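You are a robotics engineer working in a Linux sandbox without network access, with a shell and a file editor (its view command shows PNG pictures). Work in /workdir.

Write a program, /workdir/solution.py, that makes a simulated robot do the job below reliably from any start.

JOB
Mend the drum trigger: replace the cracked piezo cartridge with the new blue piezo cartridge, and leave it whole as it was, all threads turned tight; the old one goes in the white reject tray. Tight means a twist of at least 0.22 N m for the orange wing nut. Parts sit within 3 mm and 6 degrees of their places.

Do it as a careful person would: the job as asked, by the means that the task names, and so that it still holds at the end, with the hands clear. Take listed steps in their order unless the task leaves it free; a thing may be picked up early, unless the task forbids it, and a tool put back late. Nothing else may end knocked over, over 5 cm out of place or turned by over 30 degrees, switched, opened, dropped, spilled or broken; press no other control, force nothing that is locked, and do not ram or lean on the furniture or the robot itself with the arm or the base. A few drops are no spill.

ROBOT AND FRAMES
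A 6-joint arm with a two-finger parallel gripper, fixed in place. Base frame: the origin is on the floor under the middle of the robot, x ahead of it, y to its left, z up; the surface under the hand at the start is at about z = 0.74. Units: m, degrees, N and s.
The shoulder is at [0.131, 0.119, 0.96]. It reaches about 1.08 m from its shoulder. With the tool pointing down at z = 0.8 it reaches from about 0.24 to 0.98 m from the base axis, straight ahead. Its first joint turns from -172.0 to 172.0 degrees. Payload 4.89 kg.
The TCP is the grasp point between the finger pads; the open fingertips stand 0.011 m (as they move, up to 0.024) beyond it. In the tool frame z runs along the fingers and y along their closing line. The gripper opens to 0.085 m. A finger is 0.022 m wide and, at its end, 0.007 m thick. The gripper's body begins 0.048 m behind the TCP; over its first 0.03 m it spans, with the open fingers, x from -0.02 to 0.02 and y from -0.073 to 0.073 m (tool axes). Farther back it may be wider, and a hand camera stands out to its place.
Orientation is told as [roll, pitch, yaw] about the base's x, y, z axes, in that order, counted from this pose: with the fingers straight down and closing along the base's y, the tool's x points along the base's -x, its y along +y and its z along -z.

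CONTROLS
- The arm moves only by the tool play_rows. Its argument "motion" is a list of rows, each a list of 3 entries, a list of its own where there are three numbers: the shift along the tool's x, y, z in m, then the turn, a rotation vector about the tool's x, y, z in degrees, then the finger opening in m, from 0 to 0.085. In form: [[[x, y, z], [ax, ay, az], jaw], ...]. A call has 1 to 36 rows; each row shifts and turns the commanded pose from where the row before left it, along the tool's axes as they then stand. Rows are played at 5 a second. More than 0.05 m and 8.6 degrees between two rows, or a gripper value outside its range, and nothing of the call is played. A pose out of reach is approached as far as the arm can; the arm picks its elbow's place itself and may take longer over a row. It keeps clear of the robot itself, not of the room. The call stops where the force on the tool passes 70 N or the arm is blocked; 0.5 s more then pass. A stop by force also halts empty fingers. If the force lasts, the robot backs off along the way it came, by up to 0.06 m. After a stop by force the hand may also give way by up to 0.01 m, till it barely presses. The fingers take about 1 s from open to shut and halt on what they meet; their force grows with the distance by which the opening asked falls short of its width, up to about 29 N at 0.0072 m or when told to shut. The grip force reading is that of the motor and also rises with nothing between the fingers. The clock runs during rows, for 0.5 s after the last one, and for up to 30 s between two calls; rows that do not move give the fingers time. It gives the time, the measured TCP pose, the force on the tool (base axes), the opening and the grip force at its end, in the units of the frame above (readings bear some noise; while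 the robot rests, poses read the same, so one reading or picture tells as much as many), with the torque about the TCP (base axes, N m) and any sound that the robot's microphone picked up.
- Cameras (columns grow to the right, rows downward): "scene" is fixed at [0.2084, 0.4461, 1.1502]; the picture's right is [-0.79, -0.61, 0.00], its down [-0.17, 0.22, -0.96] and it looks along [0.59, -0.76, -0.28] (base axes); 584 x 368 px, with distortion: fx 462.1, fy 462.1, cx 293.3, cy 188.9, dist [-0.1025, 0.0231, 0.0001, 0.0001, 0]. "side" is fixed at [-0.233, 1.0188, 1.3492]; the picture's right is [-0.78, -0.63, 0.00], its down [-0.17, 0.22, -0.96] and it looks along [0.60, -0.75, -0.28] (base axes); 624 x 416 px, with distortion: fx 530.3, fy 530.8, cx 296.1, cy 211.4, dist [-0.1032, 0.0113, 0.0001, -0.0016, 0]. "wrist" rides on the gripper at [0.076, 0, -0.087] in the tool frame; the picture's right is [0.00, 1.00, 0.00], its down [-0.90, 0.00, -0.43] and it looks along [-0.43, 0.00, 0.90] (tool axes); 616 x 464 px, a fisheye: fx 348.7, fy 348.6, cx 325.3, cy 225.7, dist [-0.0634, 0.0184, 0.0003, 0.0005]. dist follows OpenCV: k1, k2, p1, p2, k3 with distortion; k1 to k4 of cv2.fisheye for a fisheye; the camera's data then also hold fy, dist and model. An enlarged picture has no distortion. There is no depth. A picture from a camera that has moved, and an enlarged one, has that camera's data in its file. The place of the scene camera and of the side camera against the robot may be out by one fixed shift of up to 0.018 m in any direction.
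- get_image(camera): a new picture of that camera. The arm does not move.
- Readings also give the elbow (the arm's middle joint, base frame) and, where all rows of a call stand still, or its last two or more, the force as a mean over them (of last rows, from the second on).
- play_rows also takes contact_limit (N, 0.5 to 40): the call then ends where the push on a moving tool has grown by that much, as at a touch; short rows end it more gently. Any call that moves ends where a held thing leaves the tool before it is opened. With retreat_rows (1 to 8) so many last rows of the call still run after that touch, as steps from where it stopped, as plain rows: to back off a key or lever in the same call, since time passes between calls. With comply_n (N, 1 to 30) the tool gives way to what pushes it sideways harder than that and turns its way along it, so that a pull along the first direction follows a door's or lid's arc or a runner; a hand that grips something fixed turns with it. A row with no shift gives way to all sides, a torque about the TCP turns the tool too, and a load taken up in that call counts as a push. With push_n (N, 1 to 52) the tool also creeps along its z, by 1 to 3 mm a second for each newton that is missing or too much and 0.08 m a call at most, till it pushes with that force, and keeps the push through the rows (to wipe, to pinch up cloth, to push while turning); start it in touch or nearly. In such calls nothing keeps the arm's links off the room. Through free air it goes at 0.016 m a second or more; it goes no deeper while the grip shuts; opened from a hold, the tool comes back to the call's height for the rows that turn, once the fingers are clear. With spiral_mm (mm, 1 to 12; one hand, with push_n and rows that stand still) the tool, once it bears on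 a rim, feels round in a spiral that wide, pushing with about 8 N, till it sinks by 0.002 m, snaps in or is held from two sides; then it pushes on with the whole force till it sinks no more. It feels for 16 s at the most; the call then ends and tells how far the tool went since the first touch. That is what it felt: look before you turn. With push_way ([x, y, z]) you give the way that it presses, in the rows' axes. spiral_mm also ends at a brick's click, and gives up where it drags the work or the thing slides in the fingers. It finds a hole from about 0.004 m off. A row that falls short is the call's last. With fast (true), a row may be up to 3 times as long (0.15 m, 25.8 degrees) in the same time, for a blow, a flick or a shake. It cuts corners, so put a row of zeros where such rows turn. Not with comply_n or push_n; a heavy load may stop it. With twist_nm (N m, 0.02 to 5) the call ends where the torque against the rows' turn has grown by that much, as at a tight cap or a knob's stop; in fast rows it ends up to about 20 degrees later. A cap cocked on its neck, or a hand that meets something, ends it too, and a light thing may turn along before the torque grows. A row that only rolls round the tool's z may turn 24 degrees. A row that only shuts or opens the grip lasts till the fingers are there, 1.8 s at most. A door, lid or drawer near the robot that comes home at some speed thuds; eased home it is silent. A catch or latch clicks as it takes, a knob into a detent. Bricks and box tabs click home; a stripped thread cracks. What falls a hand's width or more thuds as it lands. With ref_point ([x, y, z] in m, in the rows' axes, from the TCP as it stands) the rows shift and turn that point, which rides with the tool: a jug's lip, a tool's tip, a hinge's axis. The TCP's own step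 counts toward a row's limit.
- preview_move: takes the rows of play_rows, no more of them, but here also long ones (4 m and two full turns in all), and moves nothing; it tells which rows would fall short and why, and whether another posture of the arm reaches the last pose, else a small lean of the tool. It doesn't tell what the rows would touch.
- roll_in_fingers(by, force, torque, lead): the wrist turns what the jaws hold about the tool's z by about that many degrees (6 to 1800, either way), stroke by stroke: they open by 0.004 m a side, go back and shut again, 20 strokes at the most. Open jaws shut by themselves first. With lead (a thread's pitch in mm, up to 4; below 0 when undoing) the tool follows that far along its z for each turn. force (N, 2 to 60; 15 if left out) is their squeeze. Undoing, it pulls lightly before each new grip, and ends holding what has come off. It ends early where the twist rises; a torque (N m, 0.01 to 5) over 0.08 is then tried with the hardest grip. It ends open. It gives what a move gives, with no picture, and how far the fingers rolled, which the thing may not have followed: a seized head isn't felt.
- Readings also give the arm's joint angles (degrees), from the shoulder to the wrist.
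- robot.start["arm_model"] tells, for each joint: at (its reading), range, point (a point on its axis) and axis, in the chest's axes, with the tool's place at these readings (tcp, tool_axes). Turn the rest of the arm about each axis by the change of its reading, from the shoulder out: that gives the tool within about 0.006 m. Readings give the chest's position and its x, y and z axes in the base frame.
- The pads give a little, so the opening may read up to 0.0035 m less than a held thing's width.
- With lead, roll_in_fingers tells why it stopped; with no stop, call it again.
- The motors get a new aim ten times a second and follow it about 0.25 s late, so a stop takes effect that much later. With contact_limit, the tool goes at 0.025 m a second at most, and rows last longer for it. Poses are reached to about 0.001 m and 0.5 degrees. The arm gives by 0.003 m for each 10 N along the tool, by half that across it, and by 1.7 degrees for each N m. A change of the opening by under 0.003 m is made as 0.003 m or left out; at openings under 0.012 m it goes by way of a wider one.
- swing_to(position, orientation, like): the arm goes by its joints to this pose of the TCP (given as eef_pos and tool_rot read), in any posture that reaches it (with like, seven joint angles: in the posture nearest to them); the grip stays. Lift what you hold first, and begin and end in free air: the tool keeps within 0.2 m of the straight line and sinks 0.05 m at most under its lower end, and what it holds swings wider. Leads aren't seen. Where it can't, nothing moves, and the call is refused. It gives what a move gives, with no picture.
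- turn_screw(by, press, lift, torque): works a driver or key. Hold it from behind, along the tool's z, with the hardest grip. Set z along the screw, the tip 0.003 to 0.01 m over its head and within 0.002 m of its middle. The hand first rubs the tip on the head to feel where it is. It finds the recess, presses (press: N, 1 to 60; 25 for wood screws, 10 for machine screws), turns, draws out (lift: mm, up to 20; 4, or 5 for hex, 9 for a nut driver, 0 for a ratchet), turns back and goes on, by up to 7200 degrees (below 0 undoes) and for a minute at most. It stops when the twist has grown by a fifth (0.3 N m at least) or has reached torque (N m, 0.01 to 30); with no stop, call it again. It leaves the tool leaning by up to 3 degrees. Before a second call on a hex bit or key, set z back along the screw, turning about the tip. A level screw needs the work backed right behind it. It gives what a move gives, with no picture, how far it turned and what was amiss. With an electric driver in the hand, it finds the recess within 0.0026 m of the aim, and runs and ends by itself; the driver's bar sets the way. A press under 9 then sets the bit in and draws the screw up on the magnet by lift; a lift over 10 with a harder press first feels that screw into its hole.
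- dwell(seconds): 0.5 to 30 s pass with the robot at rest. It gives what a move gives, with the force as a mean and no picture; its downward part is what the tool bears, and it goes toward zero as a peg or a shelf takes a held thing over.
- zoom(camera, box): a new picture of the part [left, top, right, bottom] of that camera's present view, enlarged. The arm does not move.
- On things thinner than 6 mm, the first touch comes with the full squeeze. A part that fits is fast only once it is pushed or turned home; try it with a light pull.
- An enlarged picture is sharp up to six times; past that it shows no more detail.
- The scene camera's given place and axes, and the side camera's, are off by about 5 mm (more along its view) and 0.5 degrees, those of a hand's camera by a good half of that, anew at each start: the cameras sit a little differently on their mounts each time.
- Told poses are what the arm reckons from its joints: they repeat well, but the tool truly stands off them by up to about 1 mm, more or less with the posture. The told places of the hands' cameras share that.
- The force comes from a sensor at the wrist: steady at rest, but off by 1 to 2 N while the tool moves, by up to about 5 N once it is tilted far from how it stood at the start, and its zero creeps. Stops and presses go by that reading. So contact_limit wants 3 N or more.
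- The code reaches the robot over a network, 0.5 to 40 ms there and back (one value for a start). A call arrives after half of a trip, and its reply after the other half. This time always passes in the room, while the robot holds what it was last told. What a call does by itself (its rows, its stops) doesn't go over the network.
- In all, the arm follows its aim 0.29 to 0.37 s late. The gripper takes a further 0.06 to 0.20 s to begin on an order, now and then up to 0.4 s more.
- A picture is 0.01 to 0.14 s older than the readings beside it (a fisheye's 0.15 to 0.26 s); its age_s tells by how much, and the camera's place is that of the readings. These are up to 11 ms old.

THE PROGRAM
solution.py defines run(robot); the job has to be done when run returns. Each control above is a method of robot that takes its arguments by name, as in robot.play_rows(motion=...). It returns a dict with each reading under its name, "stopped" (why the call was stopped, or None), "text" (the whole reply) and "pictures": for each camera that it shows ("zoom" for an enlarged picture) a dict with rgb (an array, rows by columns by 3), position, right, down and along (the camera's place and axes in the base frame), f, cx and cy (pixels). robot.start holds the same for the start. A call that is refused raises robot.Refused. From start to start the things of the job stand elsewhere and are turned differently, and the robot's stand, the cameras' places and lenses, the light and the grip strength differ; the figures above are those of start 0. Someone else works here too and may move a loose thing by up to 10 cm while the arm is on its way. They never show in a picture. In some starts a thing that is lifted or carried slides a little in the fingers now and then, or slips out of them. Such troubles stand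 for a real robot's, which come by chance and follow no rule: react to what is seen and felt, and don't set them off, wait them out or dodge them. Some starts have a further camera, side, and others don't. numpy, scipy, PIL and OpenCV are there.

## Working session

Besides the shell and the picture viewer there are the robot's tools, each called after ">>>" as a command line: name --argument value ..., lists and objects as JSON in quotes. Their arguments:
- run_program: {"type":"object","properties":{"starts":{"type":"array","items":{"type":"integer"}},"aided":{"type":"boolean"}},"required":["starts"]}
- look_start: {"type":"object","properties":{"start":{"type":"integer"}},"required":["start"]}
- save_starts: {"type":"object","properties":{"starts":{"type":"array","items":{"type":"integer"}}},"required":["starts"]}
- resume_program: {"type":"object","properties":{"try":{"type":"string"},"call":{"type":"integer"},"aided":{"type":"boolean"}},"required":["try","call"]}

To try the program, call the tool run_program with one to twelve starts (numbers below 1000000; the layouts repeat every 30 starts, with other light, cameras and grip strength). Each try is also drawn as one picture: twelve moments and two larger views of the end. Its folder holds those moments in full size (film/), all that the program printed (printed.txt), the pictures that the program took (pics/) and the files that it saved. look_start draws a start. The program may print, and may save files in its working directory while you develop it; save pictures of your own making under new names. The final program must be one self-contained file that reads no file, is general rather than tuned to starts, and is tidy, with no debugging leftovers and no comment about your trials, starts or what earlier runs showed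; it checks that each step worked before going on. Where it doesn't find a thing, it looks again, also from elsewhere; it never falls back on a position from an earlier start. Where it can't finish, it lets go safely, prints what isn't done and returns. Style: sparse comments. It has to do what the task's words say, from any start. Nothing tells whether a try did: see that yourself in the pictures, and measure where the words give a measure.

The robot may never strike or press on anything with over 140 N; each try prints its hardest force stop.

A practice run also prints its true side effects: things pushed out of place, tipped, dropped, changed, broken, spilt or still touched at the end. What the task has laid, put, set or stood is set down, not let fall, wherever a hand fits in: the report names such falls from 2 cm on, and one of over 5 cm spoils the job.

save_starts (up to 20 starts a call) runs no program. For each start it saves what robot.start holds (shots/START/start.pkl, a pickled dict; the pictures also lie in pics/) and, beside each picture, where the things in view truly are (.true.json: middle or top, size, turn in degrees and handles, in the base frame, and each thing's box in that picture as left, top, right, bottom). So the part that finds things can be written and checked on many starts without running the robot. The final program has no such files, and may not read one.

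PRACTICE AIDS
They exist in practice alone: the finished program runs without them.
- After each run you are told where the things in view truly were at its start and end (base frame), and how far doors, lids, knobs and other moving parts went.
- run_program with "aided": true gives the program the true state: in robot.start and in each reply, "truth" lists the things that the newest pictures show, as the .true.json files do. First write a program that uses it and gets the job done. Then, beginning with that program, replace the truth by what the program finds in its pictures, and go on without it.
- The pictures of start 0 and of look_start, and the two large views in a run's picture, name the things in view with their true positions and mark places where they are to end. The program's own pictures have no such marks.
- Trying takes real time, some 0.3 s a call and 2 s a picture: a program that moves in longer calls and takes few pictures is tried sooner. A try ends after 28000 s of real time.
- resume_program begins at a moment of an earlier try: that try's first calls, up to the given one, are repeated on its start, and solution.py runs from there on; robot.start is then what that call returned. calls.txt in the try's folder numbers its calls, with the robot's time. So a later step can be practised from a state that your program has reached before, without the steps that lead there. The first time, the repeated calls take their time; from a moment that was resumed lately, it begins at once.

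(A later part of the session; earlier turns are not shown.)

```bash
cd /workdir && cat src/d_vision.py src/e_outline.py
```

```text
# ---------------------------------------------------------------- fitting shapes to pictures

def camera_pose(picture):
    axes = np.column_stack([picture["right"], picture["down"], picture["along"]])
    return pose(picture["position"], Rotation.from_matrix(axes).as_matrix())


def to_pixels(lens, points):
    """Pixels of points given in the camera's frame."""
    if lens.get("model") == "fisheye":
        off = np.maximum(np.hypot(points[..., 0], points[..., 1]), 1e-9)
        angle = np.arctan2(off, points[..., 2])
        scale = angle * np.polyval([*lens["dist"][::-1], 1], angle ** 2) / off
    else:
        scale = 1 / np.maximum(points[..., 2], 0.01)
    return points[..., :2] * scale[..., None] * [lens["f"], lens.get("fy", lens["f"])] + [lens["cx"], lens["cy"]]


def sample(image, pixels):
    pixels = pixels.astype(np.float32)
    return cv2.remap(image, pixels[..., 0], pixels[..., 1], cv2.INTER_LINEAR, borderMode=cv2.BORDER_REPLICATE)


def hulls(mask):
    """Fills the convex hull of each patch, which takes in labels and glare."""
    solid = cv2.morphologyEx(mask.view(np.uint8), cv2.MORPH_OPEN, np.ones((3, 3), np.uint8))
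    for contour in cv2.findContours(solid, cv2.RETR_EXTERNAL, cv2.CHAIN_APPROX_SIMPLE)[0]:
        cv2.fillConvexPoly(solid, cv2.convexHull(contour), 1)
    return solid.view(bool)


class View:
    """One picture of the wrist camera, with the poses of camera and gripper."""

    def __init__(self, picture, mount, tool, gripper, tint=1.0):
        self.lens, self.tool, self.gripper = picture, tool, gripper
        self.told = camera_pose(picture)
        self.camera = self.told @ mount
        self.rgb = cv2.GaussianBlur((picture["rgb"] / tint).astype(np.float32), (0, 0), 0.9)
        self.size = np.array(self.rgb.shape[1::-1])

    @property
    def eye(self):
        return self.camera[:3, 3]

    def project(self, points):
        return to_pixels(self.lens, (points - self.eye) @ self.camera[:3, :3])

    def frames(self, points):
        pixels = self.project(points)
        return ((pixels > 3) & (pixels < self.size - 4)).all(axis=-1)

    def cover(self, pieces, frame, shrink=1):
        """The pixels that these convex pieces cover."""
        mask = np.zeros(self.size[::-1] // shrink, np.uint8)
        for piece in pieces:
            pixels = (self.project(apply(frame, piece)) + 0.5) / shrink - 0.5
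            cv2.fillConvexPoly(mask, cv2.convexHull((pixels * 8).astype(np.int32)), 1, shift=3)
        return mask.view(bool)

    @cached_property
    def blind(self):
        return self.cover(self.gripper.wires, self.tool)

    @cached_property
    def colours(self):
        hue, vivid, light = cv2.split(cv2.cvtColor(self.rgb / 255, cv2.COLOR_RGB2HSV))

        def band(low, high, least):
            return ((hue - low) % 360 < high - low) & (vivid > least) & (vivid * light > 0.03) & ~self.blind

        masks = {"teal": band(160, 203, 0.19), "red": band(-20, 12, 0.3), "orange": band(13, 43, 0.42),
                 "yellow": hulls(band(44, 85, 0.17)), "blue": hulls(band(208, 250, 0.36))}
        masks["grey"] = ~masks["teal"] & ((vivid < 0.3) | (vivid * light < 0.03))
        return masks

    def hides(self, points, others):
        hidden = ~self.frames(points)
        for shape, frame in [(self.gripper, self.tool), *others]:
            back = inverse(frame)
            hidden |= shape.blocks(apply(back, self.eye), apply(back, points))
        return hidden


def visible_edges(view, shape, frame, others=()):
    """Points on the edges that the view should show, with their directions and sideways normals."""
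    eye = apply(inverse(frame), view.eye)
    rays = shape.points - eye
    front_a, front_b = (rays * shape.face_a).sum(axis=1) < 0, (rays * shape.face_b).sum(axis=1) < 0
    keep = (front_a != front_b) | (shape.crease & front_a)
    keep = np.flatnonzero(keep & (np.abs((unit(rays) * shape.tangents).sum(axis=1)) < 0.97))
    keep = keep[~shape.blocks(eye, shape.points[keep], shape.owner[keep])]
    normals = unit(np.cross(shape.tangents[keep], rays[keep]))
    normals *= np.where((normals * (shape.face_a + shape.face_b)[keep]).sum(axis=1) < 0, -1, 1)[:, None]
    points, normals, tangents = apply(frame, shape.points[keep]), normals @ frame[:3, :3].T, shape.tangents[keep]
    shown = ~view.hides(points, others)
    return points[shown], (tangents @ frame[:3, :3].T)[shown], normals[shown]


def edge_offsets(view, points, tangents, normals, reach):
    """How far each point lies off the likeliest edge of the picture along its normal; nan where there is none."""
    if not len(points):
        return np.zeros(0)
    pixel = np.linalg.norm(points - view.eye, axis=1).mean() / view.lens["f"]
    count = int(np.ceil(reach / pixel)) + 2
    steps = np.arange(-count, count + 1) * pixel
    line = points[:, None] + normals[:, None] * steps[:, None]
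    profile = sum(sample(view.rgb, view.project(line + tangents[:, None] * slide * pixel)) for slide in (-2, 0, 2)) / 3
    slope = np.linalg.norm(profile[:, 2:] - profile[:, :-2], axis=2) / np.sqrt(profile[:, 1:-1].sum(axis=2) + 60)
    before, middle, after = slope[:, :-2], slope[:, 1:-1], slope[:, 2:]
    peak = (middle > before) & (middle >= after) & (middle > 0.45)
    merit = peak * np.sqrt(middle) * np.exp(-(steps[2:-2] / reach) ** 2)
    best = (np.arange(len(points)), merit.argmax(axis=1))
    fine = 0.5 * (before - after)[best] / np.minimum((before - 2 * middle + after)[best], -1e-9)
    return np.where(merit[best] > 0, steps[2:-2][best[1]] + fine * pixel, np.nan)


def nudged(frame, change):
    """The frame turned (radians) and shifted along the base's axes."""
    return pose(frame[:3, 3] + change[3:], turn(np.degrees(change[:3])) @ frame[:3, :3])


def difference(frame, other):
    return np.r_[np.radians(turn_vector(frame[:3, :3] @ other[:3, :3].T)), frame[:3, 3] - other[:3, 3]]


def belief(degrees, millimetres, axes=np.eye(3)):
    """Information matrix of a pose that is known this well about and along the given axes."""
    root = np.kron(np.eye(2), axes) / np.r_[np.radians(degrees) * np.ones(3), np.ones(3) * millimetres * MM]
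    return root @ root.T


def robust_step(slopes, offsets, scale, information, pull):
    """Least-squares step that plays down offsets far beyond scale and weighs in a prior."""
    step = np.zeros(len(pull))
    for width in (2 * scale, scale, scale):
        weights = 1 / (1 + ((offsets - slopes @ step) / width) ** 2) ** 2 / (2 * scale) ** 2
        step = np.linalg.solve((slopes.T * weights) @ slopes + information,
                               (slopes.T * weights) @ offsets + information @ pull)
    return step


Fit = namedtuple("Fit", "pose support tally")


def fit_edges(shape, frame, views, others=(), prior=None, reaches=(2.0, 1.2, 0.8, 0.5)):
    """Moves the shape onto the pictures' edges.

    Support is the share of edges found, along the shape's x or y, whichever is less;
    tally counts the edge points found against those missed."""
    anchor, information = prior or (frame, belief(20, 20))
    for reach in np.array(reaches) * MM:
        slopes, offsets = [], []
        for view in views:
            points, tangents, normals = visible_edges(view, shape, frame, others)
            slopes.append(np.c_[np.cross(points - frame[:3, 3], normals), normals])
            offsets.append(edge_offsets(view, points, tangents, normals, reach))
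        slopes, offsets = np.vstack(slopes), np.concatenate(offsets)
        found = ~np.isnan(offsets)
        step = robust_step(slopes[found], offsets[found], reach / 2, information, difference(anchor, frame))
        frame = nudged(frame, step)
    hits = np.abs(offsets - slopes @ step) < 0.45 * MM
    weights = (slopes[:, 3:] @ frame[:3, :2]) ** 2
    return Fit(frame, (hits @ weights / np.maximum(weights.sum(axis=0), 6)).min(), 2 * hits.sum() - len(hits))


def fit_mount(things, frame, views):
    """Fits the pose of a group of things together with the camera's true seat on the hand."""
    mount, anchor = inverse(views[0].told) @ views[0].camera, frame
    information = np.zeros((12, 12))
    information[:6, :6], information[6:, 6:] = belief([0.1, 0.1, 20], [20, 20, 0.03]), belief(0.5, 5)
    for reach in np.array([4, 4, 3, 2, 2, 1.2, 0.8, 0.8, 0.5, 0.5]) * MM:
        slopes, offsets = [], []
        for view in views:
            placed = [(shape, frame @ seat) for shape, seat in things]
            for index, (shape, place) in enumerate(placed):
                points, tangents, normals = visible_edges(view, shape, place, placed[:index] + placed[index + 1:])
                axes = view.told[:3, :3]
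                slopes.append(np.c_[np.cross(points - frame[:3, 3], normals), normals,
                                    -np.cross(points - view.eye, normals) @ axes, -normals @ axes])
                offsets.append(edge_offsets(view, points, tangents, normals, reach))
        slopes, offsets = np.vstack(slopes), np.concatenate(offsets)
        found = ~np.isnan(offsets)
        pull = np.r_[difference(anchor, frame), difference(np.eye(4), mount)]
        step = robust_step(slopes[found], offsets[found], reach / 2, information, pull)
        frame, mount = nudged(frame, step[:6]), nudged(mount, step[6:])
        for view in views:
            view.camera = view.told @ mount
    return frame, mount, (np.abs(offsets - slopes @ step) < 0.4 * MM).mean()


ATTITUDES = [turn(UP * yaw) @ turn([0, pitch, 0]) @ turn([roll, 0, 0])
             for roll in (0, 30, 60, 90, 135, 180) for pitch in (0, -20, 20) for yaw in range(0, 360, 15)]
FLAT = ATTITUDES[:12]
OVERTURNED = pose(axes=turn([180, 0, 0]))


class Outline:
    """Fits a shape to maps that tell, pixel by pixel, how much the colour speaks for it."""

    SHRINK = 3

    def __init__(self, shape, views, maps):
        self.shape, self.views = shape, views
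        self.maps = [cv2.resize(votes, tuple(view.size // self.SHRINK), interpolation=cv2.INTER_AREA)
                     for view, votes in zip(views, maps)]

    def score(self, frame):
        """About 1 where the shape covers pixels of its own colour only."""
        votes = [votes[view.cover(self.shape.pieces, frame, self.SHRINK)].sum()
                 * (length(view.eye - frame[:3, 3]) * self.SHRINK / view.lens["f"]) ** 2
                 for view, votes in zip(self.views, self.maps)]
        return np.mean(votes) / self.shape.size[:2].prod()

    def improve(self, frame, free, size, tries):
        scale = np.r_[np.ones(3) * min(size / self.shape.radius, 0.35), np.ones(3) * size]
        basis = np.diag(scale)[:, free]
        simplex = np.vstack([np.zeros(len(free)), np.eye(len(free))])
        best = minimize(lambda x: -self.score(nudged(frame, basis @ x)), simplex[0], method="Nelder-Mead",
                        options={"initial_simplex": simplex, "maxfev": tries, "xatol": 0.03, "fatol": 1})
        return nudged(frame, basis @ best.x)

    def best_poses(self, starts, free):
        """Narrows the starting poses down to a few well-fitting ones."""
        size = 2 * MM + self.shape.radius / 7
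        for count, shrink, tries in ((14, 1, 14), (6, 0.6, 24), (3, 0.3, 30)):
            starts = distinct(self.shape, sorted(starts, key=self.score, reverse=True))[:count]
            starts = [self.improve(frame, free, size * shrink, tries * len(free)) for frame in starts]
        return sorted(starts, key=self.score, reverse=True)


def distinct(shape, frames, limit=14):
    """Leaves out poses in which the shape takes up the same room as in an earlier one."""
    kept = []
    for frame in frames:
        corners = apply(frame, shape.corners)
        if len(kept) < limit and not any(shape.contains(apply(inverse(other), corners), 1 * MM).all() for other in kept):
            kept.append(frame)
    return kept


def crossing(views, masks, guess):
    """Where the sight lines through the patches nearest to the guess meet; None without such patches."""
    normal, total, count = np.eye(3) * 1e-3, guess * 1e-3, 0
    for view, mask in zip(views, masks):
        _, _, stats, centres = cv2.connectedComponentsWithStats(mask.view(np.uint8))
        weights = stats[1:, 4] * np.exp(-((centres[1:] - view.project(guess)) ** 2).sum(axis=1) / 150 ** 2)
        if len(weights) and weights.max() > 100:
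            weights = weights * (weights > 0.25 * weights.max())
            pixel = weights @ centres[1:] / weights.sum()
            ray = view.camera[:3, :3] @ unit([*(pixel - [view.lens["cx"], view.lens["cy"]]), view.lens["f"]])
            across = np.eye(3) - np.outer(ray, ray)
            normal, total, count = normal + across, total + across @ view.eye, count + 1
    return np.linalg.solve(normal, total) if count else None
```

```bash
cd /workdir && cat src/f_bench.py src/g_finder.py
```

```text
# ---------------------------------------------------------------- the bench and the things on it

BOARD_THICKNESS = 9 * MM
BOARD_COLOUR = np.array([0.653, 1.0, 1.03])
THREAD_START = 6 * MM
APPROACH = 45 * MM


class Thing:
    """Something that has to be found. A part also has a seat on the trigger's base, and a depth
    to which the fingertips may pass its middle."""

    def __init__(self, name, shape, colours, seat=None, depth=0.0):
        self.name, self.shape, self.colours = name, shape, colours
        self.seat = seat and pose(np.array(seat) * MM)
        self.depth = depth * MM
        self.pose = self.last_place = None
        self.tight = False

    @property
    def place(self):
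        return apply(self.pose, self.shape.middle)

    @property
    def round(self):
        return self.shape in (CARTRIDGE, CAP)

    def lose(self):
        if self.pose is not None:
            self.last_place, self.pose, self.tight = self.place, None, False


class Relief:
    """Map of how high things stand on the bench, each grown sideways by a margin.

    The ground well behind the board counts as taken."""

    CELL = 2 * MM

    def __init__(self, bench, margin, without=()):
        self.origin = bench.board[:2, 3] - [0.4, 0.6]
        self.cells = np.stack(np.mgrid[:400, :600], -1) * self.CELL + self.origin
        self.on_board = (np.abs((self.cells - bench.board[:2, 3]) @ bench.board[:2, :2]) < bench.half).all(axis=2)
        self.top = np.where(self.on_board, bench.z, bench.z - BOARD_THICKNESS).astype(np.float32)
        unseen = self.cells[..., 0] - self.cells[self.on_board][:, 0].max() - 0.07
        self.top += np.clip(2 * unseen, 0, 0.28)
        for shape, frame in bench.placed(*without):
            for corners, planes in zip(shape.pieces, shape.planes):
                self.add(apply(frame, corners), planes @ inverse(frame))
        size = 2 * round(margin / self.CELL) + 1
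        self.top = cv2.dilate(self.top, cv2.getStructuringElement(cv2.MORPH_ELLIPSE, (size, size)))

    def index(self, points):
        cells = np.round((points[..., :2] - self.origin) / self.CELL).astype(int)
        return tuple(np.moveaxis(np.clip(cells, 0, np.subtract(self.top.shape, 1)), -1, 0))

    def add(self, corners, planes):
        window = tuple(slice(index.min(), index.max() + 1) for index in self.index(corners))
        slope = np.where(np.abs(planes[:, 2]) < 1e-6, 1e-6, planes[:, 2])
        heights = -(self.cells[window] @ planes[:, :2].T + planes[:, 3]) / slope
        top, bottom = heights[..., slope > 0].min(axis=2), heights[..., slope < 0].max(axis=2)
        self.top[window] = np.maximum(self.top[window], np.where(top >= bottom, top, 0))

    def overlap(self, frame, points):
        """How far the points have to be raised to clear everything."""
        points = apply(frame, points)
        return (self.top[self.index(points)] - points[:, 2]).max()

    def hand_overlap(self, tool, points):
        return max(self.overlap(tool, points), self.overlap(np.eye(4), joint_points(tool)))

    def room(self):
        """For each cell, the distance to the nearest thing or edge of the board."""
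        free = self.on_board & (self.top < self.top[self.on_board].min() + 1 * MM)
        return cv2.distanceTransform(free.view(np.uint8), cv2.DIST_L2, 5) * self.CELL


class Bench:
    def __init__(self):
        self.board, self.half = pose(UP * (TABLE_GUESS + BOARD_THICKNESS)), None
        self.base = Thing("trigger base", BASE, ["red"])
        self.tray = Thing("reject tray", TRAY, ["grey"])
        self.old = Thing("cracked cartridge", CARTRIDGE, ["grey", "orange", "yellow"], (0, 0, 22.5), 2.7)
        self.new = Thing("new cartridge", CARTRIDGE, ["blue"], (0, 0, 22.5), 2.7)
        self.cap = Thing("cushion cap", CAP, ["yellow"], (0, 0, 35), 5.5)
        self.plate = Thing("strike plate", PLATE, ["grey"], (0, 0, 49), 2.6)
        self.pad = Thing("rubber pad", PAD, ["grey"], (0, 0, 60), 5.3)
        self.nuts = [Thing("first wing nut", NUT, ["orange"], (72, 0, 76), 7.3),
                     Thing("second wing nut", NUT, ["orange"], (-72, 0, 76), 7.3)]
        self.stack = [self.new, self.cap, self.plate, self.pad, *self.nuts]
        self.parts = [self.old, *self.stack]
        self.things = [self.base, self.tray, *self.parts]

    @property
    def z(self):
        return self.board[2, 3]

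    def known(self, *without):
        return [thing for thing in self.things if thing.pose is not None and thing not in without]

    def placed(self, *without):
        return [(thing.shape, thing.pose) for thing in self.known(*without)]

    def seated(self, part):
        if part.seat is None or part.pose is None or self.base.pose is None:
            return False
        off = inverse(self.base.pose @ part.seat) @ part.pose
        headroom = 11 * MM if part.shape is NUT else 2.5 * MM
        aligned = part.round or part.shape is NUT or abs(wrap(heading(off[:3, 0]), 180)) < 3
        return length(off[:2, 3]) < 2.7 * MM and -2.5 * MM < off[2, 3] < headroom and tilt_of(off) < 5 and aligned

    def over(self, part, other, margin):
        """Whether the part's middle lies within the other's outline, grown by margin."""
        if part.pose is None or other.pose is None:
            return False
        return (np.abs(apply(inverse(other.pose), part.place)[:2]) < other.shape.size[:2] / 2 + margin).all()

    def in_the_way(self, part):
        """Whether a part lies on the trigger elsewhere than in its seat."""
        if part.pose is None or self.seated(part):
            return False
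        points = apply(inverse(self.base.pose) @ part.pose, part.shape.body)
        return (np.abs(points[:, :2]) < BASE.size[:2] / 2 - 1.5 * MM).all(axis=1).any()

    def discarded(self):
        return self.over(self.old, self.tray, -10 * MM) and self.old.place[2] < self.tray.pose[2, 3] + 12 * MM

    def move_base(self, frame):
        for part in [part for part in self.parts if self.seated(part)]:
            part.pose = frame @ inverse(self.base.pose) @ part.pose
        self.base.pose = frame

    def votes(self, view, thing):
        """For each pixel, from -1 to 1, how much it speaks for being part of the thing."""
        mine = np.any([view.colours[colour] for colour in thing.colours], axis=0)
        votes = np.where(mine, 1, -1).astype(np.float32)
        drab = "grey" in thing.colours
        weak = view.colours["grey"] if drab else mine
        if thing is self.base:
            votes[~mine & ~view.colours["teal"]] = 0
        for other in self.known(thing):
            pieces = other.shape.wires[1:] if other is self.base else other.shape.wires
            covered = view.cover(pieces, other.pose)
            votes[covered & ~mine] = -0.3
            if other is self.tray and drab:
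                self.vote_by_contrast(view, votes, covered & weak)
            elif drab or other.shape in (CARTRIDGE, thing.shape):
                votes[covered & mine] = 0.25
        if drab:
            outline = np.vstack([np.linspace([-1, side], [1, side], 30) for side in (-1, 1)]) * (self.half - 3 * MM)
            self.vote_by_contrast(view, votes, ~view.cover([np.c_[outline, np.zeros(60)]], self.board) & mine)
        votes[view.blind] = 0
        return votes

    @staticmethod
    def vote_by_contrast(view, votes, region):
        """On a grey ground, a grey thing shows only by being lighter or darker."""
        region = region & ~view.blind
        if region.any():
            light = view.rgb.sum(axis=2)[region] + 20
            votes[region] = np.where(np.abs(np.log(light / np.median(light))) > 0.35, 0.4, -0.02)

    def purity(self, view, thing):
        """The share of the thing's outline that shows its colour, as far as the view can tell."""
        votes = self.votes(view, thing)[view.cover(thing.shape.wires, thing.pose)]
        return (votes.clip(0).sum() + 20) / (np.abs(votes).sum() + 20)

    def plan_view(self, view, image, z, middle, half, cell):
        """The image as seen from straight above at height z, and the place of each of its cells."""
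        axes = [np.arange(-extent, extent, cell) + centre for centre, extent in zip(middle, half)]
        points = np.stack(np.meshgrid(*axes, [z], indexing="ij"), -1)[:, :, 0]
        return sample(image.astype(np.float32), view.project(points)) * view.frames(points), points

    def sightings(self, view, thing, least):
        """Places where the view shows a patch that could be the thing, the likeliest first."""
        half = np.abs(self.board[:2, :2]) @ self.half + 0.11
        votes, points = self.plan_view(view, self.votes(view, thing), self.z + 8 * MM, self.board[:2, 3], half, 2 * MM)
        patches = cv2.morphologyEx((votes > least).view(np.uint8), cv2.MORPH_OPEN, np.ones((3, 3), np.uint8))
        count, labels, stats, _ = cv2.connectedComponentsWithStats(patches)
        found = []
        for label in range(1, count):
            share = stats[label, cv2.CC_STAT_AREA] * (2 * MM) ** 2 / thing.shape.size[:2].prod()
            if 0.08 < share < 4:
                place = points[labels == label].mean(axis=0)
                away = 0 if thing.last_place is None else length(place - thing.last_place)
                found.append((abs(np.log(share / 0.8)) + away / 0.1, place))
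        return [place for _, place in sorted(found, key=lambda item: item[0])]


# ---------------------------------------------------------------- choosing grasps and resting places

Grasp = namedtuple("Grasp", "tool width opening square")


def closing_lines(part):
    """Directions along which the jaws can take the part, each with a cost."""
    x, y, z = part.pose[:3, :3].T
    if part.round:
        lines = [np.cross(z, turn(UP * yaw)[0]) for yaw in range(0, 180, 15)] + [np.cross(z, UP) * 3]
        return [(unit(line), 0) for line in lines if length(line) > 0.5]
    if part.shape is NUT:
        return [(y, 0), (x, 1)] + ([(unit(x * [1, 1, 0]), 0.5)] if 0.1 < abs(x[2]) < 0.45 else [])
    return [(y, 0), (z, 1)]


def approaches(part):
    """Tool poses with the TCP on the part's middle line: (cost, pose, whether it comes square from above)."""
    up, found = part.pose[:3, 2], []
    offsets = (0, -15, 15, -30, 30, -50, 50) if part.shape in (PLATE, PAD) else (0,)
    for line, cost in [(side * line, cost) for line, cost in closing_lines(part) for side in (1, -1)]:
        if abs(line[2]) > 0.75:
            continue
        plumb = unit(line * line[2] - UP)
        wanted = np.degrees(np.arctan2(np.cross(plumb, -up) @ line, -plumb @ up)) * (abs(line @ up) < 0.7)
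        for swing in {np.clip(wanted, -45, 45), *(np.array([30, 15, 0, -15]) * (1 if wanted > 0 else -1))}:
            way = turn(line * swing) @ plumb
            left = np.degrees(np.arccos(np.clip(-way @ up, -1, 1)))
            square = left < 1 and cost == 0
            for offset in offsets:
                tool = pose(apply(part.pose, [offset * MM, 0, 0]), np.column_stack([np.cross(line, way), line, way]))
                awkward = abs(wrist_yaw(tool) - 90) / 900 + max(0, abs(wrist_yaw(tool)) - 100) / 50
                found.append((cost + awkward + 3 * (not square) + left / 40 + 3 * abs(line[2]) + abs(offset) / 30,
                              tool, square))
    return sorted(found, key=lambda item: item[0])


def deepest_grasp(part, tool, square, relief):
    """The deepest grasp along this approach that clears the other things, with its cost; or None."""
    points = apply(inverse(tool) @ part.pose, part.shape.body)
    between_pads = points[np.abs(points[:, 0]) < 10 * MM]
    width = np.ptp(between_pads[:, 1])
    tool = shifted(tool, tool[:3, 1] * (between_pads[:, 1].min() + width / 2))
    full = part.depth if square else 7 * MM
    for less in np.arange(0, 16) * MM:
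        bite = between_pads[between_pads[:, 2] < full - less - 2.5 * MM]
        if not len(bite) or np.ptp(bite[:, 1]) < width - 1 * MM or width > WIDEST - 6 * MM:
            return None
        final = backed(tool, finger_reach(width) - full + less)
        if relief.hand_overlap(final, hand_points(width)) > -1 * MM:
            continue
        for slack, cost in ((20, 0), (12, 0.4), (6, 1)):
            opening = min(width + slack * MM, WIDEST)
            if all(relief.hand_overlap(backed(final, back), hand_points(opening)) < -1 * MM
                   for back in (0, APPROACH / 2, APPROACH)):
                if not gripper_shape(opening).contains(apply(inverse(final) @ part.pose, part.shape.body)).any():
                    return cost + less / (3 * MM), Grasp(final, width, opening, square)
    return None


def choose_grasp(part, relief, reaches):
    best, least = None, np.inf
    for cost, tool, square in approaches(part):
        if cost >= least:
            break
        found = deepest_grasp(part, tool, square, relief)
        if found and cost + found[0] < least and reaches(found[1].tool):
            best, least = found[1], cost + found[0]
    return best


def righting_leans(offset, yaw):
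    """Tool attitudes that set the held part upright, or as near as may be; the best first.

    A part that is held upside down is stood on edge, to be turned on from there."""
    tool = tool_pose((0, 0, 0), yaw)
    up = unit((tool @ offset)[:3, 2] + 0.002 * tool[:3, 0])
    need = length(lean_onto(up))
    need = min(need - 90 if need > 120 else need, 60)
    shares = np.linspace(need, 0, int(need / 7.5) + 2)[:-1]
    return [tool_pose((0, 0, 0), yaw, -unit(lean_onto(up)) * angle) for angle in shares]


def free_spots(bench, part, frame, room, relief):
    """Places on the board with room for the part in this attitude, and what each costs."""
    outline = apply(pose(axes=frame[:3, :3]), part.shape.body[::7])[:, :2]
    spots = relief.cells[::5, ::5][room[::5, ::5] > 20 * MM]
    gaps = room[relief.index(spots[:, None] + outline)].min(axis=1)
    spots, gaps = spots[gaps > 12 * MM], gaps[gaps > 12 * MM]
    costs = np.linalg.norm(spots - part.place[:2], axis=1) + 12 * (32 * MM - gaps).clip(0)
    beside = (spots - bench.base.pose[:2, 3]) @ bench.base.pose[:2, 0]
    costs += 0.15 * (np.abs(beside) < 0.135) * (part.shape not in (PLATE, PAD))
    costs += 3 * (spots[:, 0] - bench.base.pose[0, 3]).clip(0)
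    return [(costs[i], spots[i]) for i in np.argsort(costs)[:150:3]]


# ---------------------------------------------------------------- moving and looking

CLEARANCE = 12 * MM
RESTING = belief([0.03, 0.03, 5], [3, 3, 0.03])


class Finder:
    """Carries the wrist camera about and keeps the knowledge of the bench up to date."""

    def __init__(self, robot):
        self.robot, self.arm, self.bench = robot, Arm(robot), Bench()
        self.lens = robot.get_image(camera="wrist")["pictures"]["wrist"]
        self.bracket = inverse(self.arm.tool) @ camera_pose(self.lens)
        self.mount, self.tint = np.eye(4), 1.0
        self.held = self.offset = None

    def cloud(self):
        """Points on the hand and on what it holds, in the tool frame."""
        if self.held:
            return np.vstack([hand_points(self.arm.width), apply(self.offset, self.held.shape.body)])
        return np.vstack([hand_points(self.arm.width), hand_points(self.arm.jaw)])

    def travel(self, goal):
        """Goes to goal, or to just above it, as low as the things under the way allow."""
        step, margin = (15 * MM, 10 * MM) if self.held else (25 * MM, 12 * MM)
        path = [self.arm.aim] + stations(self.arm.aim, goal, step)
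        relief, cloud = Relief(self.bench, margin, [self.held]), self.cloud()
        floor = np.array([tool[2, 3] + relief.hand_overlap(tool, cloud) + CLEARANCE for tool in path])
        heights = [max(tool[2, 3], floor[max(i - 1, 0):i + 2].max()) for i, tool in enumerate(path)]
        if heights[0] > path[0][2, 3] + 2 * MM:
            self.arm.go(at_height(path[0], heights[0]), step=5 * MM, contact_limit=15)
        goals = [at_height(tool, z) for tool, z in zip(path[1:], heights[1:])]
        if max(goal[2, 3], floor[-1]) < heights[-1]:
            goals.append(at_height(goal, max(goal[2, 3], floor[-1])))
        self.arm.go(*goals, rest=2)

    def hover(self, place, height, yaw):
        """Brings the hand over a place, or as near to that as it reaches."""
        goals = (tool_pose(place + UP * height - unit(place * [1, 1, 0]) * back, yaw) for back in np.arange(8) * 0.03)
        goal = next(filter(self.arm.reaches, goals), None)
        if goal is None:
            raise Setback("the place is out of reach")
        self.travel(goal)
        if not self.held:
            self.arm.set_jaw(WIDEST)

    def view(self, picture):
        if self.held:
            self.held.pose = self.arm.tool @ self.offset
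        return View(picture, self.mount, self.arm.tool, gripper_shape(self.arm.width), self.tint)

    def glance(self):
        return self.view(self.robot.get_image(camera="wrist")["pictures"]["wrist"])

    def zoom(self, points, margin):
        points = apply(inverse(self.arm.tool @ self.bracket @ self.mount), points)
        pixels, border = to_pixels(self.lens, points), margin * self.lens["f"] / length(points.mean(axis=0))
        size = np.array(self.lens["rgb"].shape[1::-1])
        low = np.clip(pixels.min(axis=0) - border, 0, size - 60)
        high = np.clip(pixels.max(axis=0) + border, low + 60, size)
        return self.view(self.robot.zoom(camera="wrist", box=[int(v) for v in (*low, *high)])["pictures"]["zoom"])

    def lookouts(self):
        """Places, heights and yaws from which the board is surveyed."""
        middle, along = self.bench.board[:3, 3], np.array([0, 0.18, 0])
        yield middle - [0.03, 0, 0], 0.3, 0
        for side in (1, -1):
            yield middle + side * along, 0.22, -90 * side
            yield middle + side * along - [0.18, 0, 0], 0.2, 0
            yield middle + side * along * 1.3, 0.22, 90 * side

    def find_board(self):
        bench, sweep = self.bench, [(0.55, 0.0), (0.5, 0.3), (0.5, -0.3)]
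        for _ in range(9):
            view = self.glance()
            teal, points = bench.plan_view(view, view.colours["teal"], bench.z, (0.7, 0), (0.6, 0.9), 3 * MM)
            teal = cv2.morphologyEx((teal > 0.5).view(np.uint8), cv2.MORPH_OPEN, np.ones((5, 5), np.uint8))
            _, labels, stats, _ = cv2.connectedComponentsWithStats(teal)
            patch = points[labels == 1 + stats[1:, cv2.CC_STAT_AREA].argmax()] if len(stats) > 1 else []
            if len(patch) < 400:
                if not sweep:
                    break
                self.arm.go(tool_pose([*sweep.pop(0), bench.z + 0.33], 0), rest=2)
                continue
            middle, size, angle = cv2.minAreaRect(patch[:, :2].astype(np.float32))
            bench.board, bench.half = level([*middle, bench.z], angle), np.array(size) / 2 + 1.5 * MM
            shades = sample(view.rgb, view.project(patch[None, ::9]))[0] * self.tint
            shades = shades[shades.max(axis=1) <= max(245, np.percentile(shades.max(axis=1), 10))]
            self.tint = np.median(shades / shades[:, 1:2], axis=0) / BOARD_COLOUR
            place, height, yaw = next(self.lookouts())
            if length(place + UP * height - self.arm.aim[:3, 3]) < 0.03:
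                return
            self.arm.go(tool_pose(place + UP * height, yaw), rest=2)
        raise Setback("the repair board is not in sight")

    def views_of(self, place, radius, yaws, margin):
        """Enlarged pictures of a place, one for each yaw of the hand."""
        for yaw in sorted(yaws, reverse=bool(wrist_yaw(self.arm.aim) > 0)):
            self.hover(place, 0.075 + 0.9 * radius, yaw)
            yield self.zoom(place + radius * BALL, margin)

    def inspect(self, thing, place, least=0.5):
        """Looks at a place from three sides; returns whether the thing was found there."""
        thing.lose()
        return self.recognise(thing, list(self.views_of(place, thing.shape.radius, (-75, 0, 75), 25 * MM)), place, least)

    def recognise(self, thing, views, place, least):
        """Fits the thing to the views, however it lies."""
        bench, shape = self.bench, thing.shape
        maps = [bench.votes(view, thing) for view in views]
        middle = crossing(views, [votes > least for votes in maps], place)
        if middle is None or length(middle - place) > shape.radius + 0.07:
            return False
        outline, others = Outline(shape, views, maps), bench.placed(thing)
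        if thing.seat is None:
            middle[2] = bench.z - shape.corners[:, 2].min()
            starts = outline.best_poses([pose(middle, axes) for axes in FLAT], [2, 3, 4])
            fits = [fit_edges(shape, frame, views, others, (frame, RESTING), (4, 3, 2, 1.2, 0.8)) for frame in starts]
        else:
            starts = outline.best_poses([pose(middle, axes) for axes in ATTITUDES], range(6))
            starts += [frame @ OVERTURNED for frame in starts if thing.round]
            starts += [seat for seat in [bench.base.pose @ thing.seat] if length(seat[:3, 3] - middle) < 0.02]
            fits = [fit_edges(shape, frame, views, others, None, (3, 2, 2, 1.2, 0.8, 0.5)) for frame in starts]
        best = max(fits, key=lambda fit: fit.tally + 300 * outline.score(fit.pose))
        thing.pose = self.steadied(thing, best, views)
        enough = outline.score(best.pose) > 0.25 if thing is bench.base else best.support > 0.3
        if not enough or np.mean([bench.purity(view, thing) for view in views]) < 0.7:
            thing.pose = None
        return thing.pose is not None

    def steadied(self, thing, fit, views):
        """The fitted pose, made exactly level where the thing stands flat."""
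        frame = fit.pose
        if thing.shape in (PLATE, PAD) and frame[2, 2] < 0:
            frame = frame @ OVERTURNED
        if tilt_of(frame) > (1.5 if thing.shape in (PLATE, PAD) else 4):
            return frame
        frame = level(frame[:3, 3], heading(frame[:3, 0]))
        for ground in (self.bench.z, self.bench.z - BOARD_THICKNESS):
            z = ground - thing.shape.corners[:, 2].min()
            if abs(z - frame[2, 3]) < 2 * MM:
                frame = at_height(frame, z)
        return fit_edges(thing.shape, frame, views, self.bench.placed(thing), (frame, RESTING), (1.2, 0.8, 0.5)).pose

    def search(self, thing, view=None):
        """Looks for a thing in the given view, and then from all round the board."""
        thing.lose()
        tried, seen = [], []
        for lookout in [None] * (view is not None) + list(self.lookouts()):
            if lookout:
                self.hover(*lookout)
                view = self.glance()
            seen.append(view)
            if self.try_sightings(thing, view, 0.5, tried):
                return True
            if len(seen) == 1 and thing.last_place is not None and self.inspect(thing, thing.last_place, 0.2):
                return True
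        return any(self.try_sightings(thing, view, 0.3, tried) for view in seen)

    def try_sightings(self, thing, view, least, tried):
        for place in self.bench.sightings(view, thing, least)[:2]:
            if sum(length(place - other) < 0.02 for other in tried) < 2:
                tried.append(place)
                if self.inspect(thing, place, least):
                    return True
        return False

    def confirm(self, thing):
        """Checks from where the hand is that the thing lies as believed, and refines its pose."""
        view = self.zoom(apply(thing.pose, thing.shape.corners), 7 * MM)
        starts = [thing.pose @ level((0, 0, 0), yaw) for yaw in ((0, -15, 15, -30, 30) if thing.shape is NUT else (0,))]
        fit = max((fit_edges(thing.shape, start, [view], self.bench.placed(thing), (start, RESTING),
                             (3, 2, 1.2, 0.8, 0.5)) for start in starts), key=lambda fit: fit.tally)
        if fit.support < 0.4 or length(fit.pose[:3, 3] - thing.pose[:3, 3]) > 4 * MM:
            return False
        if thing is self.bench.base:
            self.bench.move_base(fit.pose)
        thing.pose = fit.pose
        return self.bench.purity(view, thing) > 0.6

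    def expect(self, thing):
        if not self.confirm(thing):
            thing.lose()
            raise Setback(f"the {thing.name} is not where it was")

    def feel_board(self):
        """Measures the board's height with the fingertips, on a bare spot."""
        bench, arm, view = self.bench, self.arm, self.glance()
        half = np.abs(bench.board[:2, :2]) @ bench.half + 0.01
        teal, points = bench.plan_view(view, view.colours["teal"], bench.z, bench.board[:2, 3], half, 3 * MM)
        teal = cv2.morphologyEx((teal > 0.5).view(np.uint8), cv2.MORPH_CLOSE, np.ones((3, 3), np.uint8))
        room = np.minimum(cv2.distanceTransform(teal, cv2.DIST_L2, 5) * 3 * MM, 0.09)
        merit = room - 0.1 * np.linalg.norm(points - bench.board[:3, 3], axis=2)
        spot = tool_pose(points.reshape(-1, 3)[merit.argmax()] + UP * finger_reach(0), 0)
        arm.set_jaw(0)
        arm.go(shifted(spot, UP * 0.15), shifted(spot, UP * 0.035))
        touched = arm.move(shifted(spot, -UP * 0.03), step=3 * MM, contact_limit=3.5)
        bench.board = at_height(bench.board, arm.tool[2, 3] - finger_reach(0)) if touched else bench.board
        arm.go(shifted(spot, UP * 0.15))
        if not touched:
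            raise Setback("the board was not felt")

    def find_base(self):
        """Finds the base wherever it stands now; what is seated on it has gone along."""
        bench, base = self.bench, self.bench.base
        before = base.pose
        riders = {part: part.pose for part in bench.parts if bench.seated(part)}
        for part in riders:
            part.pose = None
        found = self.search(base)
        frame, base.pose = base.pose, before
        for part, place in riders.items():
            part.pose = place
        if not found:
            raise Setback("the trigger is not in sight")
        reversed_ends = before is not None and frame[:3, 0] @ before[:3, 0] < 0
        bench.move_base(frame @ level((0, 0, 0), 180 * reversed_ends))

    def calibrate(self):
        """Fits the camera's true seat on the hand to views of the whole trigger."""
        bench, base = self.bench, self.bench.base
        views = list(self.views_of(base.place, 0.1, (-120, -40, 40, 120), 8 * MM))
        group = [(BASE, np.eye(4))] + [(part.shape, part.seat) for part in bench.parts if bench.seated(part)]
        frame, mount, support = fit_mount(group, base.pose, views)
        if support < 0.45:
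            raise Setback("the trigger does not look as it should")
        bench.move_base(frame)
        self.mount = mount
```

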